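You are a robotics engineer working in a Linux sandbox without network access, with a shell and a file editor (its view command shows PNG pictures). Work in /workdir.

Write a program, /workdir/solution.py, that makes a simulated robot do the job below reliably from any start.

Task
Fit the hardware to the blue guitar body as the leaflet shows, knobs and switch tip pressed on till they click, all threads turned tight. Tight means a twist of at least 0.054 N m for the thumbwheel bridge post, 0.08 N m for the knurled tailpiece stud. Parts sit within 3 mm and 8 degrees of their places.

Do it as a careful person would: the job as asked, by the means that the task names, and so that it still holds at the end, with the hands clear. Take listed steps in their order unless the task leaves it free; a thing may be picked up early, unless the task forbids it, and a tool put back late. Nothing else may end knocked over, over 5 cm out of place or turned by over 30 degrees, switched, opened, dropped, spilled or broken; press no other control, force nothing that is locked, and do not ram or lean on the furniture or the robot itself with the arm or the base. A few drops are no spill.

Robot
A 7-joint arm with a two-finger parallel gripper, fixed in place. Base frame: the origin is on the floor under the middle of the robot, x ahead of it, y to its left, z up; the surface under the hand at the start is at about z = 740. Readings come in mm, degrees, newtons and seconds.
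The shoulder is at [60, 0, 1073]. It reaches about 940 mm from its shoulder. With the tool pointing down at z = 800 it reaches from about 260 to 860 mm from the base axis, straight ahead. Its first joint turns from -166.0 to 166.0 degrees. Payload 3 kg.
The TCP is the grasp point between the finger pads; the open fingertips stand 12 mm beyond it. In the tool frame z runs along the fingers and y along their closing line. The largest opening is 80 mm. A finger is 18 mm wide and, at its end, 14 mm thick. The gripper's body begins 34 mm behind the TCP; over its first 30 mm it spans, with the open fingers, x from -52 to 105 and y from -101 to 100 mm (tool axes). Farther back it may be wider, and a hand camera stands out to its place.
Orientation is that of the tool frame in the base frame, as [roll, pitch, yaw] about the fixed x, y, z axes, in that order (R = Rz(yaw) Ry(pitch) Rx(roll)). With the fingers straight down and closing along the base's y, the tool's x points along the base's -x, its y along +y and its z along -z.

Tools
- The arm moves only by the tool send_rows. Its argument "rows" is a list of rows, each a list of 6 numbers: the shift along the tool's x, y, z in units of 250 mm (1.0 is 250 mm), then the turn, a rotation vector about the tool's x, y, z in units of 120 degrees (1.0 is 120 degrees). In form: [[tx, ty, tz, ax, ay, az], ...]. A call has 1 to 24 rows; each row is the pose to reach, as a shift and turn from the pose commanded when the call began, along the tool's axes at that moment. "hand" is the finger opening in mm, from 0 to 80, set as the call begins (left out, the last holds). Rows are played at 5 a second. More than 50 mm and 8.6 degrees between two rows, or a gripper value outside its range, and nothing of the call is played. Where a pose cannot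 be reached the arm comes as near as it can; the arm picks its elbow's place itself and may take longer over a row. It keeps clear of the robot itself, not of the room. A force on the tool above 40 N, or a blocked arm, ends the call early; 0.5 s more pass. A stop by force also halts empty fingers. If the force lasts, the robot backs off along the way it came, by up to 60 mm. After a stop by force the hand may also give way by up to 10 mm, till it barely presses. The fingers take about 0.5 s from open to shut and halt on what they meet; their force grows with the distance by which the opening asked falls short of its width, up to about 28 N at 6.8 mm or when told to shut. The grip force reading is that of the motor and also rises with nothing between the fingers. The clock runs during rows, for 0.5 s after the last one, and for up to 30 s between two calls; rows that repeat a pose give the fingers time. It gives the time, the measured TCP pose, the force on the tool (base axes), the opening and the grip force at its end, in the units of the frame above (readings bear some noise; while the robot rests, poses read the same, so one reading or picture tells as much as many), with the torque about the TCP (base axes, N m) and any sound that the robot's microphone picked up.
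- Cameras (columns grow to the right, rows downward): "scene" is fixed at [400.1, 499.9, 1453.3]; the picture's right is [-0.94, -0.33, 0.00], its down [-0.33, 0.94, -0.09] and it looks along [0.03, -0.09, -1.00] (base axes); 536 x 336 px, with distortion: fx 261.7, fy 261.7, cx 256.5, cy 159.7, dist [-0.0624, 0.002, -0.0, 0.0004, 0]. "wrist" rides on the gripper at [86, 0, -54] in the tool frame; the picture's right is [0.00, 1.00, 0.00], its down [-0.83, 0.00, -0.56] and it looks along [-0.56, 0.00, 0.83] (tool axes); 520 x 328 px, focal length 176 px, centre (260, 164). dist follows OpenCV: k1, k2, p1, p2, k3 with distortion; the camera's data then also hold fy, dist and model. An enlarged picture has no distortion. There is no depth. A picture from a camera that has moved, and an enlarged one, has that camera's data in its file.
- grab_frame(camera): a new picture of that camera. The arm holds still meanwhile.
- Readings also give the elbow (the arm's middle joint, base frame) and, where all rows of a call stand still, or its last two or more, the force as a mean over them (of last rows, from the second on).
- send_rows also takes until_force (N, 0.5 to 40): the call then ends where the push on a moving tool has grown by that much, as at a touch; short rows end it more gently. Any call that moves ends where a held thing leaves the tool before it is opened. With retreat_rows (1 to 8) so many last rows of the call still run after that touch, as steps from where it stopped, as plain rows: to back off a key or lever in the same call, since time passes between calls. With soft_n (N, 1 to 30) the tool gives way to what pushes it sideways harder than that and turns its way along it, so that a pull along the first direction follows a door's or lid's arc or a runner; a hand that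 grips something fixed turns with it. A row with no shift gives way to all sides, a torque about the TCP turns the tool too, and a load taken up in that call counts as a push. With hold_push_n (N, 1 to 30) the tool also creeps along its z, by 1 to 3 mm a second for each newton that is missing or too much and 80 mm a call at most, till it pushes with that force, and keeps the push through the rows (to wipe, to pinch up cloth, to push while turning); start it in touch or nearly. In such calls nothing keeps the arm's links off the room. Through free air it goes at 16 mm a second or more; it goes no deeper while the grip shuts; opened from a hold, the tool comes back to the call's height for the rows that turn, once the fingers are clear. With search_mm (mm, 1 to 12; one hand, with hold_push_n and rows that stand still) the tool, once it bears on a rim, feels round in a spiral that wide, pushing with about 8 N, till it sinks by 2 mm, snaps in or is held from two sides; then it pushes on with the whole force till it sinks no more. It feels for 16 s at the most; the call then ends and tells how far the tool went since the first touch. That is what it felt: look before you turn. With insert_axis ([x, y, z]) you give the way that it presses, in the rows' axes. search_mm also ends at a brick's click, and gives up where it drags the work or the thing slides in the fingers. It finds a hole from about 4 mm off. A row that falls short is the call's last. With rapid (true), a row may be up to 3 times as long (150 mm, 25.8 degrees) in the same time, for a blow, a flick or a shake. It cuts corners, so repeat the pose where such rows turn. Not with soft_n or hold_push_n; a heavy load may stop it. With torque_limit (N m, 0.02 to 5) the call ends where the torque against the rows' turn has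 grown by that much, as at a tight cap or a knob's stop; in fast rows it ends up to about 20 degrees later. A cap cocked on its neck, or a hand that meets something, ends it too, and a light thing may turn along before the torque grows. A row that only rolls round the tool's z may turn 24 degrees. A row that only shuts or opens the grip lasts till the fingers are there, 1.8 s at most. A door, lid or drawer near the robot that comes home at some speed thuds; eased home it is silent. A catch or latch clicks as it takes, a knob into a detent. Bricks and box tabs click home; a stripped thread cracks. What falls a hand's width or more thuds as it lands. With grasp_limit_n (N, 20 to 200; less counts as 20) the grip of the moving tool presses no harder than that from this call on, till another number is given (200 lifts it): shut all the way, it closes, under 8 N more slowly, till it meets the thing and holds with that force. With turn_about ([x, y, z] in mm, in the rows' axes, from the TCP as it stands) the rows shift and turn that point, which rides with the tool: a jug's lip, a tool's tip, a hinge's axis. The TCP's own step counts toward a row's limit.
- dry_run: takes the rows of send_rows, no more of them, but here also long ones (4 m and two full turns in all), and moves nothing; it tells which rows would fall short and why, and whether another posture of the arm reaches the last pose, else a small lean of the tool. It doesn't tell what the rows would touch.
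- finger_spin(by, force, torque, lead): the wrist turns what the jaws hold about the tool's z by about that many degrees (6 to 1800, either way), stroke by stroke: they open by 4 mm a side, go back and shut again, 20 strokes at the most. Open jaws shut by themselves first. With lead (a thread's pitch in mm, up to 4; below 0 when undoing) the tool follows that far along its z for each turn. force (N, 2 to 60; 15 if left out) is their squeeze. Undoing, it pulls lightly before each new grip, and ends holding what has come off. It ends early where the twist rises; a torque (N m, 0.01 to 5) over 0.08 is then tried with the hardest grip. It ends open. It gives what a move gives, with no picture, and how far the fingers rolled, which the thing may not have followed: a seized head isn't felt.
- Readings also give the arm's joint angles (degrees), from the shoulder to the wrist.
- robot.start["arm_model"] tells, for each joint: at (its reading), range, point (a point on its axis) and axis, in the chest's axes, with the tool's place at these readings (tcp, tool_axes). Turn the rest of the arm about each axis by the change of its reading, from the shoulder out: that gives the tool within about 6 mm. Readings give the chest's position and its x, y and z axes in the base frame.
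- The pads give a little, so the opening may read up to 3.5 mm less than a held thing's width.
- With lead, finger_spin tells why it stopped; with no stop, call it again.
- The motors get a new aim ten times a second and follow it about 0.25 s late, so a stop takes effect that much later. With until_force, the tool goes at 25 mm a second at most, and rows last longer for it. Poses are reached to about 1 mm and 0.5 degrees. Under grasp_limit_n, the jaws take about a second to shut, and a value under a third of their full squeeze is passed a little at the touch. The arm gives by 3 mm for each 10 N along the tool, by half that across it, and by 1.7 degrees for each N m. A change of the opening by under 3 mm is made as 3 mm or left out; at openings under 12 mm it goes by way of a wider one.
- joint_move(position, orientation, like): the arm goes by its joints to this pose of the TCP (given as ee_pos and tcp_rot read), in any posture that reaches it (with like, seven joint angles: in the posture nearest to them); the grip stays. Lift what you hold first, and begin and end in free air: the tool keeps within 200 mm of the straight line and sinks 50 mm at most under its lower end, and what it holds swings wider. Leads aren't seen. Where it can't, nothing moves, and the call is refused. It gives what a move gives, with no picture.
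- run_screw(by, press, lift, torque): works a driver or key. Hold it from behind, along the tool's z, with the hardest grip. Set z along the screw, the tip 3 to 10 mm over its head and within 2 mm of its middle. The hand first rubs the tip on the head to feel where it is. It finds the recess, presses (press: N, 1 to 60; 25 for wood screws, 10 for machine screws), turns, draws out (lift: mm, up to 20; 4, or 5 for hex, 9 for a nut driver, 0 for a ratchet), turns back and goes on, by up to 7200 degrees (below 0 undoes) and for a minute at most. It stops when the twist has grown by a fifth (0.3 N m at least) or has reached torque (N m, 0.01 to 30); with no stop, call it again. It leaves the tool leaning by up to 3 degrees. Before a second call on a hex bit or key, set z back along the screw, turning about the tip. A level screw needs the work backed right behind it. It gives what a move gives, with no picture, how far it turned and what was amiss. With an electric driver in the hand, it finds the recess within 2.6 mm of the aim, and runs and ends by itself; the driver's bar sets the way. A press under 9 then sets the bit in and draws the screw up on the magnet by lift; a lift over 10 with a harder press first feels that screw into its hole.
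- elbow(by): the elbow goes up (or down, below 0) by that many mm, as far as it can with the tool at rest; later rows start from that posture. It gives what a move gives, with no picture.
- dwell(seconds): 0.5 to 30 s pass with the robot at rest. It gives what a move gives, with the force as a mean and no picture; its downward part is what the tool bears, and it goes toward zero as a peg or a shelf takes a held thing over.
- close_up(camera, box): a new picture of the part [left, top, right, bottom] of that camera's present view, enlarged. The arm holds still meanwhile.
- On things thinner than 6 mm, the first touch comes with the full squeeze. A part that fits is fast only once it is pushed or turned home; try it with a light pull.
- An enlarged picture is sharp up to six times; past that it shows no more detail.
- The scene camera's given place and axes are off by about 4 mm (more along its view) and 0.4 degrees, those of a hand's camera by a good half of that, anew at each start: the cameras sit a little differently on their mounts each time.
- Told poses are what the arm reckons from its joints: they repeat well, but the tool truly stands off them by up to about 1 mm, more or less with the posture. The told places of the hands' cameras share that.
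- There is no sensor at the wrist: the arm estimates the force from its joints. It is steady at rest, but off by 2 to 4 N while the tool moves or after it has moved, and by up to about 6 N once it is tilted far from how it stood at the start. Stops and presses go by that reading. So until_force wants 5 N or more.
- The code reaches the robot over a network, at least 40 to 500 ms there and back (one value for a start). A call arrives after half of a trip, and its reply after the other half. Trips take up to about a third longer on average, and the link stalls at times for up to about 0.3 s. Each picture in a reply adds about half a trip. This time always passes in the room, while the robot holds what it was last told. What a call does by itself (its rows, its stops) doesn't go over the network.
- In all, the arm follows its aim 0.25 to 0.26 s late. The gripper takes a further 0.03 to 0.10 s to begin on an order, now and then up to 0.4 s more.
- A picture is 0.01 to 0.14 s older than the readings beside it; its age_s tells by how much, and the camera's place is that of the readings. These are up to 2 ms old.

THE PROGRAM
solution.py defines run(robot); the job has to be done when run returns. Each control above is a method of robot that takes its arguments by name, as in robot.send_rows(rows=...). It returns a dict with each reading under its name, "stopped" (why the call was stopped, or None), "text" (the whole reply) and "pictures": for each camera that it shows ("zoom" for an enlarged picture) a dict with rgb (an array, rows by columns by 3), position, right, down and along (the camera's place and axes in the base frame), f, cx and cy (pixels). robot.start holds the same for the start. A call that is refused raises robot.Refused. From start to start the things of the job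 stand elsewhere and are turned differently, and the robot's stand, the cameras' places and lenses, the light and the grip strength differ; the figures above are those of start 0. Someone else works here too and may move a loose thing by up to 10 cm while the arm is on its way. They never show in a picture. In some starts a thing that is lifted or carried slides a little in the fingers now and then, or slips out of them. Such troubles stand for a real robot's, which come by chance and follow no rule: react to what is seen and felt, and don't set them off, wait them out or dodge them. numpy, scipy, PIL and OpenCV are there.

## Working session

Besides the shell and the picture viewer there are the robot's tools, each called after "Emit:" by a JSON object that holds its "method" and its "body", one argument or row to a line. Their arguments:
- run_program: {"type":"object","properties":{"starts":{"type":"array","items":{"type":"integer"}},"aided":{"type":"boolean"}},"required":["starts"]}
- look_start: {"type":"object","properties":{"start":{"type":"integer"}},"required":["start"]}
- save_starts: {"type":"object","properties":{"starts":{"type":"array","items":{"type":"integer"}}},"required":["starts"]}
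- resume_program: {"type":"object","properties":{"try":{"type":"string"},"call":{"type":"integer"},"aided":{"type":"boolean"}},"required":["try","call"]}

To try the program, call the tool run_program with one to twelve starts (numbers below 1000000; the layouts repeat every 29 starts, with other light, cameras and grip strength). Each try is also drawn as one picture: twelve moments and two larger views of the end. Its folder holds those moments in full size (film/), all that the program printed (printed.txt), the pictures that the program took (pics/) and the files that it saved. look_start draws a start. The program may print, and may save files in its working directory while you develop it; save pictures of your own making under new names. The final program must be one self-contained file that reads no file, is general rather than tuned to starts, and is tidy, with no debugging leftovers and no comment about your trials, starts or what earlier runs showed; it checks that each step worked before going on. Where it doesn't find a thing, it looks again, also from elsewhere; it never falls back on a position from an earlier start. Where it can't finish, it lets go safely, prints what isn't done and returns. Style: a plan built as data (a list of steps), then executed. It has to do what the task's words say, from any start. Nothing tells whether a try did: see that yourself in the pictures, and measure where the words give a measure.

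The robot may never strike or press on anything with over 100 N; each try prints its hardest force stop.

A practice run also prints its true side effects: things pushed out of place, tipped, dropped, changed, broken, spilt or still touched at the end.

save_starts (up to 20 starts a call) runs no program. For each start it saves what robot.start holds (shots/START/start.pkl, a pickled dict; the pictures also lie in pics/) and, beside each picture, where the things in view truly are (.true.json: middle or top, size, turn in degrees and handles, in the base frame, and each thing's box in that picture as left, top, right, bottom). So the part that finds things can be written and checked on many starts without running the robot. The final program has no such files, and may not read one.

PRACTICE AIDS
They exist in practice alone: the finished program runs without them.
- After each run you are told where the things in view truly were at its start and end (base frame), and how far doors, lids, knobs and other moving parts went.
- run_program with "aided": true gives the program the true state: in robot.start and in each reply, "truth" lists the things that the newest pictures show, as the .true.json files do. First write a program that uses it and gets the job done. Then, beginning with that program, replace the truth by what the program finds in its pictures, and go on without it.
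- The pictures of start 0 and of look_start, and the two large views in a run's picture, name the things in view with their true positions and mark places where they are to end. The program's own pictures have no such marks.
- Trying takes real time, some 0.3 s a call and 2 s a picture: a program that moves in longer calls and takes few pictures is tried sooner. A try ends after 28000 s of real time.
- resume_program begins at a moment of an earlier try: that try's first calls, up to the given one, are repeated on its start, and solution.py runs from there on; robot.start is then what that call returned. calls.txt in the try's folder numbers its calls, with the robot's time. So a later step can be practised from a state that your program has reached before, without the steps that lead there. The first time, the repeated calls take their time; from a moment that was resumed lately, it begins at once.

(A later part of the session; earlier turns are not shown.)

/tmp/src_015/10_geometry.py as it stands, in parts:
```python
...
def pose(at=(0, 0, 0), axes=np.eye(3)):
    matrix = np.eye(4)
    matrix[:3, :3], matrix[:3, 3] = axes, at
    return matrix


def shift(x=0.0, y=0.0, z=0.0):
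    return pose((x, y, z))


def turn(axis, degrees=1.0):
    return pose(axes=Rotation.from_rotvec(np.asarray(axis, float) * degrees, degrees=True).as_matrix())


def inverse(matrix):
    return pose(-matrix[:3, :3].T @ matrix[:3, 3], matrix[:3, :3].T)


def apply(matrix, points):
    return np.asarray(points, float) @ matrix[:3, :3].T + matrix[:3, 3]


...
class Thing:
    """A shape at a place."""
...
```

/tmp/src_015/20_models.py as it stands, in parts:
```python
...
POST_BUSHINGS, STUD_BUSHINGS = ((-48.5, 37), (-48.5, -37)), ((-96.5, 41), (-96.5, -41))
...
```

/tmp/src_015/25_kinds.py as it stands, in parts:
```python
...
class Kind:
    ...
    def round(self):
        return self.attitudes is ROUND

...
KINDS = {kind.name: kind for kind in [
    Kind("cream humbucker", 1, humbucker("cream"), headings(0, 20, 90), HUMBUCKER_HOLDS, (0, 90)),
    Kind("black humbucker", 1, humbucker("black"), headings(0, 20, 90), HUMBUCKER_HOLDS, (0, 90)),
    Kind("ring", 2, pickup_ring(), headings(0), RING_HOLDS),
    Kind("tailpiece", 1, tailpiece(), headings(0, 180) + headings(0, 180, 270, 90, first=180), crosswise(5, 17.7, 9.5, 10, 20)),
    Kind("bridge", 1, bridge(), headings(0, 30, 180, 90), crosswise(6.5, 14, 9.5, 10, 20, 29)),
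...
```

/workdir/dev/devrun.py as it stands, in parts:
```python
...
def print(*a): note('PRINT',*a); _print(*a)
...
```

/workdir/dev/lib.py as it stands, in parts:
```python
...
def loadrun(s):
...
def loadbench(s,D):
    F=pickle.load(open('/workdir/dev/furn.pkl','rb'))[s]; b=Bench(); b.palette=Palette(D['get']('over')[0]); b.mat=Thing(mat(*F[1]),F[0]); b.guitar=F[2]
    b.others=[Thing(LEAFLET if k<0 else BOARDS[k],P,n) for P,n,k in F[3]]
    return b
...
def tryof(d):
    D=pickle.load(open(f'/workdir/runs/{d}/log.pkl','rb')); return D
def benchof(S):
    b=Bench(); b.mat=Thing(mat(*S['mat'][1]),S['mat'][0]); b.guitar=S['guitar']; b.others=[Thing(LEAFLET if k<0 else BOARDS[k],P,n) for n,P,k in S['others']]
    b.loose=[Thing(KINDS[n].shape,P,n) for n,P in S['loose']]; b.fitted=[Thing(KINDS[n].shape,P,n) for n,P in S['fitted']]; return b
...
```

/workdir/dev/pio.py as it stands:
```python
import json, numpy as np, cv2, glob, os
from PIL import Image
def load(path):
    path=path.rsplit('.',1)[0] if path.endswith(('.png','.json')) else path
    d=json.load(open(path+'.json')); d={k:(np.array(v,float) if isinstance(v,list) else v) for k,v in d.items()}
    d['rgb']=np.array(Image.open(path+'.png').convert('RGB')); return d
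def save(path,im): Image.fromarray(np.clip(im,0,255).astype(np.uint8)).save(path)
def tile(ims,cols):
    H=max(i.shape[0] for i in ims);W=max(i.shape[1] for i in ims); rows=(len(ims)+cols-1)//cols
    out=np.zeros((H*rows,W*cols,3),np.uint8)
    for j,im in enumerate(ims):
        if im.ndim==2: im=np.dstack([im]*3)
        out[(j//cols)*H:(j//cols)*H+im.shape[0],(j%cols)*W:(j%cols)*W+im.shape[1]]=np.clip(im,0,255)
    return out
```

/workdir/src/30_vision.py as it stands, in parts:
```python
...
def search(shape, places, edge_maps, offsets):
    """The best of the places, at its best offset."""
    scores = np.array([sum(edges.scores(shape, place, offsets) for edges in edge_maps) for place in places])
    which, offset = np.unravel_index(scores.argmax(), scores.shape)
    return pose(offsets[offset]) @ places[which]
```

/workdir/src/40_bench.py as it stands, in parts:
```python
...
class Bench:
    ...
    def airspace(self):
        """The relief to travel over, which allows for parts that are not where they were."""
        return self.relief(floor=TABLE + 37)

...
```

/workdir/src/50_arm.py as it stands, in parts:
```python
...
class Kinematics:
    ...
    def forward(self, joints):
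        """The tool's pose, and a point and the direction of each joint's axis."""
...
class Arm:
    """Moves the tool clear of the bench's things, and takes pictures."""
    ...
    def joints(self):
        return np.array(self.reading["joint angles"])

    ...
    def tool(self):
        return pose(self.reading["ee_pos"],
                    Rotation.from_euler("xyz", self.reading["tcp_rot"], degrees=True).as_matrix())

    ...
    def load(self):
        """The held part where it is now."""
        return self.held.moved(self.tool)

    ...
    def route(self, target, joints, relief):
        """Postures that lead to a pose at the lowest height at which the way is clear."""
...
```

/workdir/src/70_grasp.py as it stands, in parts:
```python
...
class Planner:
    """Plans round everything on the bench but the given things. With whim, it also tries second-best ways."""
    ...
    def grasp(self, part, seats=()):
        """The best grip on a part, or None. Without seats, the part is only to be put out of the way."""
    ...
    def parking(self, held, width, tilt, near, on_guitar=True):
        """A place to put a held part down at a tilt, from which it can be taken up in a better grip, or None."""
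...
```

```bash
cd /workdir && q(){ sed -n "$2p" runs/016_start$1/mycalls.txt | sed -E "s/cpu[0-9.]+ //; s/F\[[^]]*\] //" | cut -c1-150; }; echo 3; q 3 358,361; grep -A8 "#398 p80 t679 PRINT" runs/016_start3/notes.txt | grep pick | cut -c1-150; echo 5; q 5 836,838; q 5 863,864; q 5 953,955; echo 16; q 16 564,567; echo 18; q 18 563,566; echo 1; q 1 564,566; grep -E "pick post|inspect post" runs/016_start1/notes.txt | cut -c1-160; grep -E "pick post|inspect post" runs/016_start18/notes.txt | cut -c1-160
```

```text
3
#358 t614.7 close_up {} [-29.6, 570.2, 836.9] [-179.7, -0.1, -73.7] w20.5 q[94, 26, 5, 121, -5, 33, -4]  
#359 t618.1 send_rows {'rows': 2} [-29.7, 570.5, 882.5] [-179.6, -0.1, -73.7] w20.5 q[93, 20, 6, 121, -4, 38, -4]  
#360 t620.4 joint_move {} [7.4, 533.5, 824.6] [-162.6, 6.7, -122.2] w20.5 q[125, 27, -25, 125, -9, 38, 52]  
#361 t621.4 send_rows {'rows': 1, 'hand': 26.5} [7.5, 533.6, 824.7] [-162.6, 6.7, -122.1] w26.4 q[125, 27, -25, 125, -9, 38, 52]  
5
#836 t1732.9 send_rows {'rows': 8, 'until_force': 14} [188.4, 465.3, 789.5] [179.9, -5.1, 133.6] w23.8 q[84, 22, -7, 140, 25, 16, 100]  
#837 t1736.3 send_rows {'rows': 11} [188.4, 465.1, 1098.7] [179.9, -5.1, 133.6] w23.8 q[81, -14, -7, 130, 3, 61, 119]  
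#838 t1741.3 send_rows {'rows': 20} [105.8, 568.6, 1098.5] [-179.8, -5.1, 144.6] w23.8 q[86, 2, -2, 113, 5, 63, 117]  
#863 t1793.3 send_rows {'rows': 2} [169.1, 512.6, 901.5] [-179.9, 0.2, 84.8] w30.7 q[76, 11, 1, 132, 0, 37, -187]  
#864 t1796.9 joint_move {} [121.9, 516.7, 818.6] [-176.1, -3.6, -27.4] w30.7 q[115, 24, -28, 134, 17, 23, -79]  
#953 t1970.7 send_rows {'rows': 8, 'until_force': 14} [103.1, 566.8, 797.0] [179.8, 40.4, -135.0] w23.8 q[134, 49, -30, 120, 92, -16, -23]  
#954 t1972.4 send_rows {'rows': 2} [103.1, 566.7, 857.2] [179.7, 40.4, -135.1] w23.8 q[121, 38, -17, 117, 105, -26, -48]  
#955 t1976.6 send_rows {'rows': 16} [514.0, 420.7, 857.8] [179.9, 40.3, -177.7] w23.8 q[72, 44, -15, 99, 122, -28, -69]  
16
#564 t1110.5 send_rows {'rows': 8, 'until_force': 14} [703.4, -93.5, 791.3] [179.6, 12.0, 41.8] w2.8 q[38, 64, -55, 93, 47, 60, 108]  
#565 t1111.4 send_rows {'rows': 1} [703.3, -93.2, 790.0] [179.6, 12.0, 41.8] w2.8 q[38, 64, -55, 93, 47, 60, 108]  
#566 t1113.0 send_rows {'rows': 1} [703.7, -93.1, 819.5] [179.6, 12.0, 41.8] w2.8 q[39, 61, -57, 94, 45, 62, 108]  
#567 t1117.5 send_rows {'rows': 19} [329.9, -198.3, 848.9] [179.7, 11.7, 13.6] w2.8 q[69, 41, -87, 159, 53, 44, 98]  
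18
#563 t1152.4 send_rows {'rows': 1, 'hand': 0.0} [79.9, 683.4, 754.9] [-179.9, -22.1, -43.4] w15.7 q[91, 59, 2, 73, -19, 66, -34]  
#564 t1154.8 send_rows {'rows': 8, 'until_force': 14} [79.7, 683.2, 784.7] [-179.9, -22.1, -43.4] w15.7 q[91, 55, 2, 75, -19, 68, -35]  
#565 t1157.1 send_rows {'rows': 7} [79.6, 683.4, 978.1] [-180.0, -22.2, -43.4] w15.7 q[90, 40, 4, 72, -18, 85, -39]  
#566 t1159.5 send_rows {'rows': 8} [120.1, 598.7, 978.5] [-179.7, -22.1, -47.2] w15.7 q[87, 24, 2, 98, -17, 75, -37]  
1
#564 t1112.6 send_rows {'rows': 13, 'until_force': 6} [132.6, 795.5, 755.1] [-179.8, 0.1, -50.9] w30.4 q[85, 81, 0, 32, 0, 66, -44]  
#565 t1113.7 send_rows {'rows': 1, 'hand': 0.0} [132.7, 795.5, 755.0] [-179.8, 0.1, -50.9] w16.0 q[85, 81, 0, 32, 0, 66, -44]  
#566 t1116.1 send_rows {'rows': 8, 'until_force': 14} [132.7, 795.4, 784.8] [-179.8, 0.1, -50.9] w16.0 q[85, 75, 0, 40, 0, 65, -44]  
#476 p85 t912 inspect post ([151 595.8 760.8] 0 [0.84 0.82 1.94])
#476 p85 t912 pick post 0 w 4 18 cost 0 tool [-0 -0 -1] held [0 0 -1] [-0 -0 25.5] park None
#557 p93 t1097 inspect post ([131.4 796.9 747.2] 120 [0.61 0.67 1.36])
#557 p93 t1097 pick post 120 w 16.7 30.7 cost 0.4 tool [-0 -0 -1] held [-0.87 0 0.5] [8.7 -0 1.5] park 120
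#590 p99 t1151 inspect post ([279.7 619.2 791.4] 120 [0.31 0.65 1.01])
#590 p99 t1151 pick post 120 w 16.7 30.7 cost 0.3 tool [0.61 -0 -0.8] held [-0.99 0 -0.13] [9.2 -0 8.7] park 49
#622 p105 t1210 inspect post ([279.9 619.1 791.3] 120 [0.47 0.69 1.26])
#622 p105 t1210 pick post 120 w 16.7 30.7 cost 0.3 tool [0.61 -0 -0.8] held [-0.99 0 -0.13] [9.2 -0 8.7] park 49
#696 p124 t1388 inspect post ([279.6 618.6 791] 120 [0.27 0.65 0.98])
#696 p124 t1388 pick post 120 w 16.7 30.7 cost 0.5 tool [0.7 -0 -0.71] held [-0.97 0 -0.26] [8.5 -0 10.2] park 49
#730 p130 t1448 inspect post ([277 615.9 791.5] 120 [0.29 0.66 1.02])
#730 p130 t1448 pick post 120 w 16.7 30.7 cost 0.5 tool [0.7 -0 -0.71] held [-0.97 0 -0.26] [8.5 -0 10.2] park 49
#761 p134 t1503 inspect post ([270.2 608.9 791.2] 120 [0.2 0.67 0.97])
#761 p134 t1503 pick post 120 w 16.7 30.7 cost 0.5 tool [0.71 -0 -0.71] held [-0.97 0 -0.26] [8.5 -0 10.2] park 49
#795 p140 t1561 inspect post ([312.9 608.5 791.5] 120 [0.29 0.66 1])
#795 p140 t1561 pick post 120 w 16.7 30.7 cost 0.3 tool [0.61 -0 -0.8] held [-0.99 0 -0.13] [9.2 -0 8.7] park 49
#470 p85 t930 inspect post ([136 729.6 752] 0 [0.78 0.77 1.8])
#470 p85 t930 pick post 0 w 4 18 cost 0 tool [-0 -0 -1] held [0 0 -1] [0 -0 25.5] park None
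#555 p93 t1134 inspect post ([80.2 683.5 748.1] 90 [0.43 0.54 0.95])
#555 p93 t1134 pick post 90 w 16.7 30.7 cost 0.5 tool [0.38 -0 -0.93] held [-0.92 0 -0.38] [9.1 -0 10.6] park 49
#588 p99 t1201 inspect post ([322 559.1 790.7] 118 [0.31 0.56 0.83])
#594 p101 t1216 inspect post ([322.4 559.1 790.8] 120 [0.27 0.63 0.97])
#594 p101 t1216 pick post 120 w 16.7 30.7 cost 0.7 tool [0.87 -0 -0.5] held [-0.87 0 -0.5] [6.6 -0 12.7] park 49
#628 p107 t1299 inspect post ([322.6 559.4 790.8] 120 [0.31 0.64 0.99])
#628 p107 t1299 pick post 120 w 16.7 30.7 cost 0.5 tool [0.71 -0 -0.7] held [-0.97 0 -0.26] [8.5 -0 10.2] park 49
```

```bash
cd /workdir && cat dev/t_grasp.py | head -40; cat > /tmp/a.py <<'E'
exec(open('/workdir/dev/lib.py').read())
D=tryof('016_start3'); m=D['start']['arm_model']; print({k:np.round(v,2).tolist() for k,v in m.items()})
E
python /tmp/a.py; grep -l dry_run runs/*/calls.txt | head -3
```

```text
exec(open('/workdir/dev/lib.py').read())
cv2.setNumThreads(1)
def note(*a): pass
class Fake:
    def __init__(s,start): s.start=start
STEPS=[("black humbucker",BRIDGE_CAVITY,-18,-18),("cream humbucker",NECK_CAVITY,-18,-18),("ring",BRIDGE_CAVITY,0,0),("ring",NECK_CAVITY,0,0),*[("stud",a,-1.5,-8.7) for a in STUD_BUSHINGS],*[("post",a,-3,-7) for a in POST_BUSHINGS],("bridge",(-48.5,0),5,5),("tailpiece",(-95.5,0),0,1.6),*[("gold knob",a,1.5,1.5) for a in VOLUME_SHAFTS],*[("black knob",a,1.5,1.5) for a in TONE_SHAFTS],("washer",SWITCH,0,0),("tip",SWITCH,9.5,9.5)]
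for s in map(int,sys.argv[1:]):
    D=loadrun(s); b=loadbench(s,D); arm=Arm(Fake(pickle.load(open(f'/workdir/shots/{s}/start.pkl','rb'))))
    R,_=pickle.load(open(f'/tmp/loc{s}.pkl','rb'))
    b.loose=[Thing(KINDS[KN[t['name']]].shape,g[0],KN[t['name']]) for t,g in R if g]
    b.loose+=[Thing(KINDS[n].shape,P,n) for n,P in pickle.load(open(f'/tmp/loose{s}.pkl','rb')) if b.missing(KINDS[n])>0 and n=='tip']
    print('start',s,len(b.loose)); T0=time.time()
    for name,at,h,home in STEPS:
        ps=[p for p in b.loose if p.name==name]
        if not ps: print('  none',name); continue
        p=min(ps,key=lambda p:tilt_of(p.place)); seats=[b.guitar@shift(*at,h)@turn(Z,y) for y in KINDS[name].yaws]; out=''; odd=False
        for k in range(5):
            t=time.time(); g=Planner(arm,b,[p]).grasp(p,seats); t=time.time()-t
            out+=' |T%.0f r%.0f '%(tilt_of(p.place),np.linalg.norm(p.centre[:2]))
            if g is None: out+='NONE %.1fs'%t; odd=True; break
            pit=np.degrees(np.arcsin(g.tool[2,0])); sd=np.degrees(np.arcsin(g.tool[2,1])); phi=np.degrees(np.arctan2(g.held.place[0,2],-g.held.place[2,2]))
            out+='c%.1f w%.0f/%.0f p%.0f s%.0f phi%.0f%s %.1fs'%(g.cost,g.width,g.opening,pit,sd,phi,' G' if g.grounded else '',t); odd|=g.cost>2 or t>3
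            if g.parking is None: break
            p.place=g.parking.place; out+=' ->z%.0f'%(p.corners[:,2].min()-740)
        if odd: print('  %-8s'%name[:8],out)
        b.loose.remove(p); p.place=b.guitar@shift(*at,home); b.fitted.append(p)
    print('  total %.0f s'%(time.time()-T0))Traceback (most recent call last):
  File "/tmp/a.py", line 2, in <module>
    D=tryof('016_start3'); m=D['start']['arm_model']; print({k:np.round(v,2).tolist() for k,v in m.items()})
                                                               ~~~~~~~~^^^^^
    return _wrapfunc(a, 'round', decimals=decimals, out=out)
    return _wrapit(obj, method, *args, **kwds)
    result = getattr(arr, method)(*args, **kwds)
numpy._core._exceptions._UFuncOutputCastingError: Cannot cast ufunc 'multiply' output from dtype('float64') to dtype('bool') with casting rule 'same_kind'
```

```bash
cd /workdir && cat >> dev/lib.py <<'E'
class FakeRobot:
    def __init__(s,start): s.start=start
def armat(run,call=None,D=None):
    "an Arm standing as after that call of the run"
    import re
    st=pickle.load(open('/workdir/shots/0/start.pkl','rb')); D=D or tryof(run); st={**D['start'],'pictures':st['pictures']}; arm=Arm(FakeRobot(st))
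    if call:
        l=open(f'/workdir/runs/{run}/mycalls.txt').read().split('\n')[call-1]; m=re.search(r"\} (\[[^]]*\]) (\[[^]]*\]) F\S+ \S+ \S+ w(\S+) q(\[[^]]*\])",l)
        arm.reading={**st,'ee_pos':eval(m[1]),'tcp_rot':eval(m[2]),'width':float(m[3]),'joint angles':eval(m[4]),'t':float(l.split()[1][1:])}
    return arm
E
cat > /tmp/a.py <<'E'
exec(open('/workdir/dev/lib.py').read())
D=tryof('016_start3'); m=D['start']['arm_model']; print(m)
arm=armat('016_start3',358,D); b=benchof(D['pics'][72][3]); p=[p for p in b.loose if p.name=='stud'][0]
seats=[b.guitar@shift(*STUD_BUSHINGS[1],-3.5)@turn(Z,y) for y in range(0,360,15)]
g=Planner(arm,b,[p]).grasp(p,seats); print(g.joints.round(), g.tool.round(2)); s,w,e=arm.route(pose(45*g.away)@g.tool,g.joints,b.airspace()); print(np.round(w),s[:3,3],e[:3,3])
K=arm.kinematics; t,pts,ax=K.forward(np.zeros(7)); print(pts.round(),ax.round(2),t.round(2))
E
python /tmp/a.py
```

```text
{'at': [43.41, -13.47, 49.85, 128.36, 11.81, 60.96, 86.68], 'range': [[-164.0, 164.0], [-99.0, 99.0], [-164.0, 164.0], [6.0, 174.0], [-164.0, 164.0], [-33.0, 179.0], [-209.0, 119.0]], 'point': [[60.0, 0.0, 0.0], [60.0, 0.0, 0.0], [6.5, -50.6, 307.3], [0.8, 30.8, 319.7], [5.6, 406.0, 203.8], [5.6, 406.0, 203.8], [10.6, 493.8, 96.7]], 'axis': [[0.0, 0.0, 1.0], [-0.6872, 0.7264, 0.0], [-0.1692, -0.16, 0.9725], [-0.9831, -0.0424, -0.178], [0.0503, 0.8726, -0.4858], [-0.9983, 0.058, 0.0009], [-0.0009, -0.0003, -1.0]], 'slides': [False, False, False, False, False, False, False], 'tcp': [10.5, 493.8, -3.3], 'tool_axes': [[-1.0, 0.0002, 0.0009], [0.0002, 1.0, -0.0003], [-0.0009, -0.0003, -1.0]]}
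[148.  49. -46. 124.  -6.  27. 110.] [[-7.9000e-01 -1.2000e-01  6.0000e-01  3.9020e+01]
 [-1.0000e-01  9.9000e-01  7.0000e-02  5.3987e+02]
 [-6.0000e-01  0.0000e+00 -8.0000e-01  7.6312e+02]
 [ 0.0000e+00  0.0000e+00  0.0000e+00  1.0000e+00]]
[[ 93.  21.   6. 121.  -4.  38.  -5.]
 [159.  34. -59. 128. -13.  38. 107.]] [-29.6 570.2 881.9] [ 39.01977052 539.86674666 881.9       ]
[[  60.   -0. 1073.]
 [  60.   -0. 1073.]
 [  60.   -0. 1389.]
 [ 143.   -0. 1389.]
 [  60.   -0. 1773.]
 [  60.   -0. 1773.]
 [ -28.   -0. 1880.]] [[ 0.  0.  1.]
 [-0.  1.  0.]
 [ 0.  0.  1.]
 [ 0.  1. -0.]
 [ 0.  0.  1.]
 [ 0.  1. -0.]
 [-0.  0.  1.]] [[ 1.00000e+00 -0.00000e+00 -0.00000e+00 -2.78900e+01]
 [ 0.00000e+00  1.00000e+00  0.00000e+00 -7.00000e-02]
 [ 0.00000e+00 -0.00000e+00  1.00000e+00  1.97991e+03]
 [ 0.00000e+00  0.00000e+00  0.00000e+00  1.00000e+00]]
```

```bash
cd /workdir && for s in 2 15 16; do stat -c '%y %n' runs/016_start$s/notes.txt runs/016_start$s/mycalls.txt runs/016_start$s/printed.txt runs/016_start$s/calls.txt | cut -c12-19,36-; done; tail -2 runs/016_start2/calls.txt; for s in 13 5 10; do n=$(grep "slipped" runs/016_start$s/notes.txt | head -1 | cut -d' ' -f1 | tr -d '#'); sed -n "$((n-1)),${n}p" runs/016_start$s/mycalls.txt | cut -c1-250; done; sed -n '/#604/,$p' runs/016_start16/notes.txt | cut -c1-150;  tail -9 runs/016_start16/mycalls.txt | cut -c1-170
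```

```text
04:19:55 runs/016_start2/notes.txt
04:19:54 runs/016_start2/mycalls.txt
03:59:37 runs/016_start2/printed.txt
00:00:00 runs/016_start2/calls.txt
04:16:42 runs/016_start15/notes.txt
04:16:41 runs/016_start15/mycalls.txt
03:59:07 runs/016_start15/printed.txt
00:00:00 runs/016_start15/calls.txt
04:28:09 runs/016_start16/notes.txt
04:28:29 runs/016_start16/mycalls.txt
04:28:00 runs/016_start16/printed.txt
00:00:00 runs/016_start16/calls.txt
336 656.0 s dwell
337 656.4 s close_up
#125 t200.3 cpu0.2 send_rows {'rows': 1} [553.1, -56.5, 821.8] [179.1, -19.0, 136.7] F[0.2, 0.1, -2.1] w70.0 q[-8, 23, -2, 126, 16, 47, 21]  
#126 t202.0 cpu0.0 send_rows {'rows': 16} [533.6, 91.6, 834.6] [179.2, -19.0, 154.0] F[-0.6, 0.7, -1.8] w0.0 q[2, 20, 6, 129, 13, 47, 24]  stopped in row 6: the held thing left the tool; the commanded pose is now the measured one
#1066 t2186.6 cpu0.0 joint_move {} [382.3, 533.5, 848.6] [179.8, 24.6, -161.1] F[0.3, -0.4, 1.1] w79.9 q[57, 28, 1, 120, -52, 20, 86]  
#1067 t2188.8 cpu0.0 send_rows {'rows': 1, 'hand': 38.8} [382.5, 533.4, 848.7] [179.8, 24.6, -161.1] F[-0.4, -0.7, 0.8] w38.4 q[57, 28, 1, 120, -52, 20, 86]  
#718 t1410.6 cpu0.0 send_rows {'rows': 8, 'until_force': 14} [135.2, -591.9, 793.3] [-180.0, -0.2, -0.4] F[-0.1, -1.7, -1.5] w17.4 q[-78, 34, -4, 116, 5, 30, 94]  
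#719 t1412.1 cpu0.2 send_rows {'rows': 1} [136.0, -591.4, 824.0] [-180.0, -0.2, -0.4] F[2.0, -1.4, -0.7] w0.0 q[-78, 30, -5, 117, 5, 33, 94]  stopped in row 1: the held thing left the tool; the commanded pose is now the measured one
#604 p94 t1189 at call < swing_to < travel < present < start_thread
#604 p94 t1189 PRINT Trouble: joint_move was refused: it found no way there; nothing moved.
#609 p95 t1196 grip [-1.6 -0 -1.9] [-0 -14.6 -0] (0.21 0.68)
#605 t1191.8 cpu0.0 send_rows {'rows': 8, 'until_force': 12} [330.9, -200.1, 889.8] [-179.9, 19.5, -63.9] F[1.2, 2.1, -1.6] w3.1 q[-36, -7, -4, 155, 10, 50, -163]  
#606 t1194.3 cpu0.4 send_rows {'rows': 7} [423.7, -226.5, 830.0] [-179.8, 19.5, -59.2] F[0.7, -0.5, -1.1] w3.1 q[-33, 15, -1, 138, 12, 45, -165]  
#607 t1195.3 cpu0.0 joint_move {} [423.8, -226.5, 830.0] [180.0, 19.0, -45.2] F[0.7, 1.2, -1.1] w3.1 q[-32, 15, -1, 138, 6, 46, -172]  
#608 t1196.5 cpu0.0 dwell {'seconds': 0.5} [423.6, -226.7, 829.9] [180.0, 19.1, -45.2] F[0.5, 1.2, -1.2] w3.1 q[-32, 15, -1, 138, 6, 46, -172]  
#609 t1196.5 cpu0.0 close_up {} [423.6, -226.7, 829.9] [180.0, 19.1, -45.2] F[0.5, 1.2, -1.2] w3.1 q[-32, 15, -1, 138, 6, 46, -172]  
#610 t1198.0 cpu0.1 send_rows {'rows': 2} [422.8, -225.5, 812.9] [-179.9, 4.2, -44.9] F[-0.1, -0.2, -1.8] w3.1 q[-30, 13, -1, 148, 3, 23, -170]  
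#611 t1200.1 cpu0.0 send_rows {'rows': 9, 'until_force': 6.0} [422.3, -225.7, 805.9] [-179.9, 4.3, -44.9] F[1.1, 1.2, 0.8] w3.1 q[-31, 14, -1, 148, 4, 22, -170]  stopped 
#612 t1201.2 cpu0.0 send_rows {'rows': 1, 'hand': 12.0} [421.6, -225.0, 806.3] [-179.9, 4.3, -44.9] F[2.0, 1.1, 0.2] w12.1 q[-31, 14, -1, 148, 4, 22, -170]  
#613 t1203.5 cpu0.0 send_rows {'rows': 8, 'until_force': 12} [422.0, -224.5, 846.1] [-179.9, 4.3, -44.9] F[1.5, 1.6, -2.9] w12.1 q[-31, 7, -1, 149, 2, 28, -169]  
```

```bash
cd /workdir && tail -3 runs/016_start16/calls.txt; grep -E "STEP|pick|inspect" runs/016_start16/notes.txt | tail -16 | cut -c1-150; cat > /tmp/a.py <<'E'
exec(open('/workdir/dev/lib.py').read())
import resource, signal, cProfile, pstats
s=2; D=loadrun(s); b=loadbench(s,D); arm=Arm(FakeRobot(pickle.load(open(f'/workdir/shots/{s}/start.pkl','rb'))))
p=Thing(KINDS['stud'].shape,pose((248.3,495,795.9))@turn(Y,180)@pose(-KINDS['stud'].shape.centre),'stud'); b.loose=[p]
print(apply(inverse(b.guitar),p.centre))
seats=[b.guitar@shift(*STUD_BUSHINGS[1],-3.5)@turn(Z,y) for y in range(0,360,15)]
def h(*a): raise KeyboardInterrupt
signal.signal(signal.SIGALRM,h); signal.alarm(60); pr=cProfile.Profile(); pr.enable()
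try: g=Planner(arm,b,[p]).grasp(p,seats); print(g and (g.tool.round(2),g.parking and g.parking.place.round(1)))
except KeyboardInterrupt: print('timeout')
pr.disable(); pstats.Stats(pr).sort_stats('cumtime').print_stats(12); print(resource.getrusage(0).ru_maxrss/1e3,'MB')
E
OMP_NUM_THREADS=1 python /tmp/a.py | grep -v "^$" | cut -c1-130
```

```text
611 1200.1 s send_rows
612 1201.2 s send_rows
613 1203.5 s send_rows
#256 p59 t414 inspect stud ([658.5 -172.9 751.4] 0 [0.78 0.76 1.89])
#256 p59 t414 pick stud 0 w 14.8 28.8 cost 0 tool [0 0 -1] held [0 0 -1] [0 -0 24] park None
#341 p65 t618 STEP 5 stud
#348 p67 t626 inspect stud ([623.3 -221.1 747.1] 91 [0.62 0.7 1.88])
#348 p67 t626 pick stud 91 w 14.8 28.8 cost 0.1 tool [-0.39 -0 -0.92] held [0.92 0 -0.38] [-18.7 -0 15.6] park 0
#374 p71 t671 inspect stud ([516.4 -249.1 795.6] 0 [0.77 0.79 1.93])
#374 p71 t671 pick stud 0 w 14.8 28.8 cost 0 tool [0 -0 -1] held [0 0 -1] [0 -0 24] park None
#458 p77 t887 STEP 6 post
#465 p79 t894 inspect post ([447.9 0.1 760.3] 0 [0.81 0.68 1.64])
#465 p79 t894 pick post 0 w 4 18 cost 0 tool [-0 -0 -1] held [0 0 -1] [0 -0 25.5] park None
#545 p85 t1081 STEP 7 post
#553 p87 t1091 inspect post ([697.9 -98.2 748.5] 49 [0.51 0.54 1.02])
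#553 p87 t1091 pick post 49 w 4 18 cost 0 tool [-0.2 0 -0.98] held [0.61 0 -0.79] [-12.5 -0 23.8] park None
#587 p91 t1160 STEP 7 post
#594 p93 t1172 inspect post ([425 -213.1 792.4] 49 [0.49 0.67 1.26])
#594 p93 t1172 pick post 49 w 4 18 cost 0 tool [-0.33 0 -0.94] held [0.5 0 -0.87] [-10.2 -0 25.3] park None
[-192.189079    -47.89676481   11.82657118]
(array([[ 3.7000e-01, -2.6000e-01,  8.9000e-01,  2.4161e+02],
       [-1.0000e-01, -9.7000e-01, -2.4000e-01,  4.9679e+02],
       [ 9.2000e-01, -0.0000e+00, -3.8000e-01,  7.9711e+02],
       [ 0.0000e+00,  0.0000e+00,  0.0000e+00,  1.0000e+00]]), array([[-0.000e+00,  7.000e-01,  7.000e-01,  2.389e+02],
       [-0.000e+00, -7.000e-01,  7.000e-01,  4.870e+02],
       [ 1.000e+00,  0.000e+00,  0.000e+00,  7.915e+02],
       [ 0.000e+00,  0.000e+00,  0.000e+00,  1.000e+00]]))
         3130710 function calls (3130668 primitive calls) in 14.024 seconds
   Ordered by: cumulative time
   List reduced from 293 to 12 due to restriction <12>
   ncalls  tottime  percall  cumtime  percall filename:lineno(function)
        1    0.016    0.016   13.968   13.968 /workdir/src/70_grasp.py:73(grasp)
       17    0.000    0.000    9.780    0.575 /workdir/src/70_grasp.py:89(ending)
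       17    0.020    0.001    9.778    0.575 /workdir/src/70_grasp.py:191(parking)
       21    0.096    0.005    9.588    0.457 /workdir/src/70_grasp.py:154(stations)
    12441    0.763    0.000    8.297    0.001 /workdir/src/40_bench.py:43(gap)
    12445    1.579    0.000    7.462    0.001 /workdir/src/40_bench.py:35(under)
    12607    2.756    0.000    5.641    0.000 /workdir/src/40_bench.py:19(cells)
      128    0.002    0.000    2.484    0.019 /workdir/src/70_grasp.py:143(posture)
      120    0.000    0.000    2.385    0.020 /workdir/src/70_grasp.py:85(posture)
      128    0.002    0.000    2.381    0.019 /workdir/src/50_arm.py:229(posture)
      416    0.342    0.001    2.320    0.006 /workdir/src/50_arm.py:48(solve)
446.676 MB
```

```bash
cd /workdir && wc -l src/*.py dev/*.py && cat src/10_geometry.py src/25_kinds.py
```

```text
   228 src/10_geometry.py
   138 src/20_models.py
    87 src/25_kinds.py
   228 src/30_vision.py
   161 src/35_colour.py
   226 src/40_bench.py
   316 src/50_arm.py
   252 src/60_eyes.py
   208 src/70_grasp.py
   135 src/80_hands.py
   345 src/85_fitting.py
    67 src/90_plan.py
    25 dev/ba.py
    26 dev/base0.py
    44 dev/collect.py
    47 dev/collect2.py
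    49 dev/devrun.py
    45 dev/exp1.py
    21 dev/exp2.py
    36 dev/exp3.py
    28 dev/exp4.py
    60 dev/expbase.py
    66 dev/lib.py
    14 dev/pio.py
    16 dev/see.py
     3 dev/sub.py
    14 dev/t_find.py
     8 dev/t_furn.py
    27 dev/t_grasp.py
     9 dev/t_leaf.py
    13 dev/t_loc.py
    16 dev/t_locrep.py
     7 dev/t_mat.py
    11 dev/t_show.py
    24 dev/train0.py
    31 dev/train1.py
    22 dev/train2.py
     8 dev/truth.py
  3061 total
import collections
import contextlib
import functools
import itertools
from dataclasses import dataclass

import cv2
import numpy as np
from scipy import ndimage
from scipy.spatial import ConvexHull, Delaunay
from scipy.spatial.transform import Rotation

# ---------------------------------------------------------------------------
# Geometry: poses are 4 x 4 matrices, lengths are mm, angles are degrees.
# ---------------------------------------------------------------------------

X, Y, Z = np.eye(3)


def pose(at=(0, 0, 0), axes=np.eye(3)):
    matrix = np.eye(4)
    matrix[:3, :3], matrix[:3, 3] = axes, at
    return matrix


def shift(x=0.0, y=0.0, z=0.0):
    return pose((x, y, z))


def turn(axis, degrees=1.0):
    return pose(axes=Rotation.from_rotvec(np.asarray(axis, float) * degrees, degrees=True).as_matrix())


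def inverse(matrix):
    return pose(-matrix[:3, :3].T @ matrix[:3, 3], matrix[:3, :3].T)


def apply(matrix, points):
    return np.asarray(points, float) @ matrix[:3, :3].T + matrix[:3, 3]


def apply_each(matrices, points):
    return points @ matrices[:, :3, :3].transpose(0, 2, 1) + matrices[:, None, :3, 3]


def rotation_vector(matrix):
    return Rotation.from_matrix(matrix[:3, :3]).as_rotvec(degrees=True)


def unit(vectors):
    return vectors / np.maximum(np.linalg.norm(vectors, axis=-1, keepdims=True), 1e-9)


def angle_between(a, b):
    return float(np.degrees(np.arccos(np.clip(unit(a) @ unit(b), -1, 1))))


def heading(vector):
    return float(np.degrees(np.arctan2(vector[1], vector[0])))


def tilt_of(matrix):
    return angle_between(matrix[:3, 2], Z)


def swing(start, end):
    """The shortest turn that takes one direction to another."""
    axis = np.cross(start, end)
    if np.linalg.norm(axis) < 1e-6:
        axis = np.cross(start, X if abs(start[0]) < 0.9 else Y)
    return turn(unit(axis), angle_between(start, end))


def circle(radius, x=0.0, y=0.0, sides=None, phase=0.0):
    sides = sides or (16 if radius < 4.2 else 32)
    angles = np.radians(phase) + np.arange(sides) * 2 * np.pi / sides
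    return np.c_[x + radius * np.cos(angles), y + radius * np.sin(angles)]


def rectangle(width, length, corner=0.0, x=0.0, y=0.0):
    steps = np.linspace(0, 90, 9 if corner > 4 else 5) if corner else [45]
    return np.array([(x + sx * (width / 2 - corner) + corner * np.cos(np.radians(90 * k + a)),
                      y + sy * (length / 2 - corner) + corner * np.sin(np.radians(90 * k + a)))
                     for k, (sx, sy) in enumerate([(1, 1), (-1, 1), (-1, -1), (1, -1)]) for a in steps])


def level(outline, z):
    return np.c_[outline, np.full(len(outline), float(z))]


def slab(outline, bottom, top):
    return np.vstack([level(outline, bottom), level(outline, top)])


def box(centre, *reach):
    """The corners of a box that reaches so far along each axis."""
    return centre + np.array(list(itertools.product(*[(-r, r) for r in reach])), float)


def lattice(reach, step):
    """Offsets out to the given reach along each axis."""
    axes = [np.arange(-np.floor(r / step), np.floor(r / step) + 1) * step for r in reach]
    return np.stack(np.meshgrid(*axes, indexing="ij"), -1).reshape(-1, 3)


def lathe(*profile, x=0.0, y=0.0):
    """A convex body of revolution from (radius, height) pairs."""
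    sides = len(circle(max(radius for radius, _ in profile)))
    return np.vstack([level(circle(radius, x, y, sides), z) for radius, z in profile])


class Solid:
    """A convex piece of one material."""

    def __init__(self, points, material=None):
        self.points, self.material = np.asarray(points, float), material
        self.hull = ConvexHull(self.points)
        self.planes = np.unique(np.round(self.hull.equations, 6), axis=0)
        self.centre = (self.points.min(0) + self.points.max(0)) / 2
        self.radius = np.linalg.norm(self.points - self.centre, axis=1).max()

    def depth_of(self, points):
        """How far each point lies inside (negative: outside)."""
        return -(points @ self.planes[:, :3].T + self.planes[:, 3]).max(1)

    def hides(self, points, eye, slack=0.15):
        """Which points the piece covers when seen from the eye."""
        rays = eye - points
        near = np.linalg.norm(np.cross(unit(rays), self.centre - points), axis=1) < self.radius
        height = points[near] @ self.planes[:, :3].T + self.planes[:, 3] + slack
        rate = rays[near] @ self.planes[:, :3].T
        crossing = -height / np.where(np.abs(rate) < 1e-9, 1e-9, rate)
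        enter = np.where(rate <= -1e-9, crossing, 0).max(1, initial=0)
        leave = np.where(rate > -1e-9, crossing, 1).min(1, initial=1)
        near[near] = enter < leave
        return near


class Shape:
    """Convex solids and flat markings, sampled along their edges and over their faces."""

    def __init__(self, solids, markings=(), spacing=1.37):
        self.solids = [Solid(*solid) for solid in solids]
        self.markings = markings
        segments = [segment for solid in self.solids for segment in self._edges(solid)]
        for outline, normal, _ in markings:
            segments += [(a, b, normal, normal, True) for a, b in zip(outline, np.roll(outline, 1, 0))]
        samples = []
        for a, b, first, second, sharp in segments:
            length = np.linalg.norm(b - a)
            count = int(np.ceil(length / spacing))
            samples += [(*(a + (b - a) * (k + 0.5) / count), *((b - a) / length), *first, *second,
                         sharp, length / count) for k in range(count)]
        samples = np.array(samples)
        at, first, second = samples[:, :3], samples[:, 6:9], samples[:, 9:12]
        outward, across = 0.1 * unit(first + second), 0.1 * unit(first - second)
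        buried = self.contains(at + outward + 2 * across) & self.contains(at + outward - 2 * across)
        seam = ~self.contains(at + outward) & (self.contains(at + across) | self.contains(at - across))
        samples = samples[~buried & ~seam]
        self.at, self.tangent = samples[:, :3], samples[:, 3:6]
        self.first, self.second = samples[:, 6:9], samples[:, 9:12]
        self.sharp, self.length = samples[:, 12] > 0, samples[:, 13]
        self.corners = np.vstack([solid.points for solid in self.solids] + [m[0] for m in markings])
        self.centre = (self.corners.min(0) + self.corners.max(0)) / 2
        self.radius = np.linalg.norm(self.corners - self.centre, axis=1).max()

    @staticmethod
    def _edges(solid):
        hull, edges = solid.hull, {}
        for face, (corners, neighbours) in enumerate(zip(hull.simplices, hull.neighbors)):
            for k, other in enumerate(neighbours):
                first, second = hull.equations[face, :3], hull.equations[other, :3]
                if face < other and first @ second < 0.9999:
                    a, b = sorted(np.delete(corners, k))
                    if np.linalg.norm(solid.points[a] - solid.points[b]) > 1e-3:
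                        edges[a, b] = (solid.points[a], solid.points[b], first, second, first @ second < 0.85)
        return [edges[key] for key in sorted(edges)]

    def contains(self, points):
        inside = np.zeros(len(points), bool)
        for solid in self.solids:
            inside |= solid.depth_of(points) > 0.005
        return inside

    def hides(self, points, eye):
        hidden = np.zeros(len(points), bool)
        for solid in self.solids:
            hidden |= solid.hides(points, eye)
        return hidden

    def visible_edges(self, eye):
        """Indices of the edge samples that show from an eye point in the shape's frame."""
        rays = eye - self.at
        first, second = (rays * self.first).sum(1) > 0, (rays * self.second).sum(1) > 0
        chosen = np.flatnonzero((first != second) | (self.sharp & first))
        return chosen[~self.hides(self.at[chosen], eye)]


@dataclass(eq=False)
class Thing:
    """A shape at a place."""

    shape: Shape
    place: np.ndarray
    name: str = ""

    @property
    def centre(self):
        return apply(self.place, self.shape.centre)

    @property
    def corners(self):
        return apply(self.place, self.shape.corners)

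    def moved(self, motion):
        return Thing(self.shape, motion @ self.place, self.name)

    def overlaps(self, other):
        """Whether the two could not both be where they are."""
        small, big = sorted((self, other), key=lambda thing: thing.shape.radius)
        points = apply(inverse(big.place) @ small.place, small.shape.at)
        return np.linalg.norm(small.centre - big.centre) < 8 or big.shape.contains(points).mean() > 0.2

    def hides(self, points, eye):
        if not (np.linalg.norm(np.cross(unit(eye - points), self.centre - points), axis=1) < self.shape.radius).any():
            return np.zeros(len(points), bool)
        back = inverse(self.place)
        return self.shape.hides(apply(back, points), apply(back, eye))


def leanings(*tilts):
    """Attitudes of a round part: for each tilt, a group with that tilt in all directions."""
    return [[turn(Z, yaw) @ turn(Y, tilt)
             for yaw in np.linspace(0, 360, int(14 * np.sin(np.radians(tilt))) + 1, endpoint=False)] for tilt in tilts]


def headings(*rolls, first=0):
    """Attitudes of a long part: for each roll about its long axis, a group at all yaws."""
    return [[turn(Z, first + yaw) @ turn(Y, roll) for yaw in range(0, 360 if roll % 180 else 180, 6)] for roll in rolls]


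ROUND = leanings(0, 25, 49, 70, 90, 120, 150, 180)


@dataclass(eq=False)
class Hold:
    """A way to grip a part: this point of it lies between the pads, so far beyond the TCP."""

    at: tuple
    width: float
    depth: float
    spins: tuple = tuple(range(0, 360, 15))
    cost: float = 0.0


def crosswise(height, width, depth, *offsets):
    """Holds across a long part, at and beside its middle."""
    return [Hold((0, y, height), width, depth, (90, 270), abs(y) / 20) for y in sorted({0, *offsets, *np.negative(offsets)})]


HUMBUCKER_HOLDS = crosswise(24, 37.5, 7.5, 9, 18) + [Hold((0, 0, 24), 69.5, 7.5, (0, 180), 1), Hold((0, 0, 13), 69.5, 3, (0, 180), 2)]
RING_HOLDS = (crosswise(4, 49, 9.3, 12, 24, 34) + [Hold((x, 0, 4), 4.5, 9.3, (90, 270), 1) for x in (-22.25, 22.25)]
              + [Hold((0, y, 4), 9.3, 9.3, (0, 180), 1) for y in (-40.85, 40.85)])
KNOB_HOLDS = [Hold((0, 0, 7), 24.8, 7.5), Hold((0, 0, 10), 24.8, 7.5, cost=0.5)]
STUD_HOLDS = [Hold((0, 0, 20.4), 14.8, 3.6), Hold((0, 0, 20.4), 14.8, 7.5, cost=0.3), Hold((0, 0, 15), 14.8, 3.6, cost=0.6)]
POST_HOLDS = [Hold((0, 0, 18), 4, 7.5), Hold((0, 0, 20.5), 4, 7.5, cost=0.5), Hold((0, 0, 20.5), 4, 9, cost=0.9),
              Hold((0, 0, 10), 16.7, 6.5, cost=1.5)]


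@dataclass(eq=False)
class Kind:
    """A sort of part: how it looks, how it may lie, how it is held and at which tilts it can be put down."""

    name: str
    count: int
    shape: Shape
    attitudes: list
    holds: list
    rests: tuple = (0,)

    @property
    def round(self):
        return self.attitudes is ROUND

    @property
    def yaws(self):
        """The ways round in which it fits."""
        return range(0, 360, 15) if self.round else (0,) if self.name == "tailpiece" else (0, 180)

    def area(self):
        """About how many square mm it covers."""
        spots = lattice((55, 55, 0), 1.0)
        return float(self.shape.hides(spots - 9 * Z, np.array([3000, 0, 9000])).sum())

    def length(self):
        """About how many mm of its edges show."""
        return self.shape.length[self.shape.visible_edges(np.array([60, 0, 150]))].sum()


KINDS = {kind.name: kind for kind in [
    Kind("cream humbucker", 1, humbucker("cream"), headings(0, 20, 90), HUMBUCKER_HOLDS, (0, 90)),
    Kind("black humbucker", 1, humbucker("black"), headings(0, 20, 90), HUMBUCKER_HOLDS, (0, 90)),
    Kind("ring", 2, pickup_ring(), headings(0), RING_HOLDS),
    Kind("tailpiece", 1, tailpiece(), headings(0, 180) + headings(0, 180, 270, 90, first=180), crosswise(5, 17.7, 9.5, 10, 20)),
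    Kind("bridge", 1, bridge(), headings(0, 30, 180, 90), crosswise(6.5, 14, 9.5, 10, 20, 29)),
    Kind("washer", 1, switch_washer(), ROUND, [Hold((0, 0, 0.8), 33.8, 9.7)]),
    Kind("gold knob", 2, knob("amber"), ROUND, KNOB_HOLDS, (0, 90, 180)),
    Kind("black knob", 2, knob("black"), ROUND, KNOB_HOLDS, (0, 90, 180)),
    Kind("stud", 2, tailpiece_stud(), ROUND, STUD_HOLDS, (0, 90, 180)),
    Kind("post", 2, bridge_post(), ROUND, POST_HOLDS, (49, 120)),
    Kind("tip", 1, switch_tip(), ROUND, [Hold((0, 0, 9), 10, 6), Hold((0, 0, 12), 10, 7.5, cost=0.5)], (0, 90)),
]}
BATCHES = [list(group) for _, group in itertools.groupby(KINDS.values(), lambda kind: (kind.round, kind.area > 400))]
```

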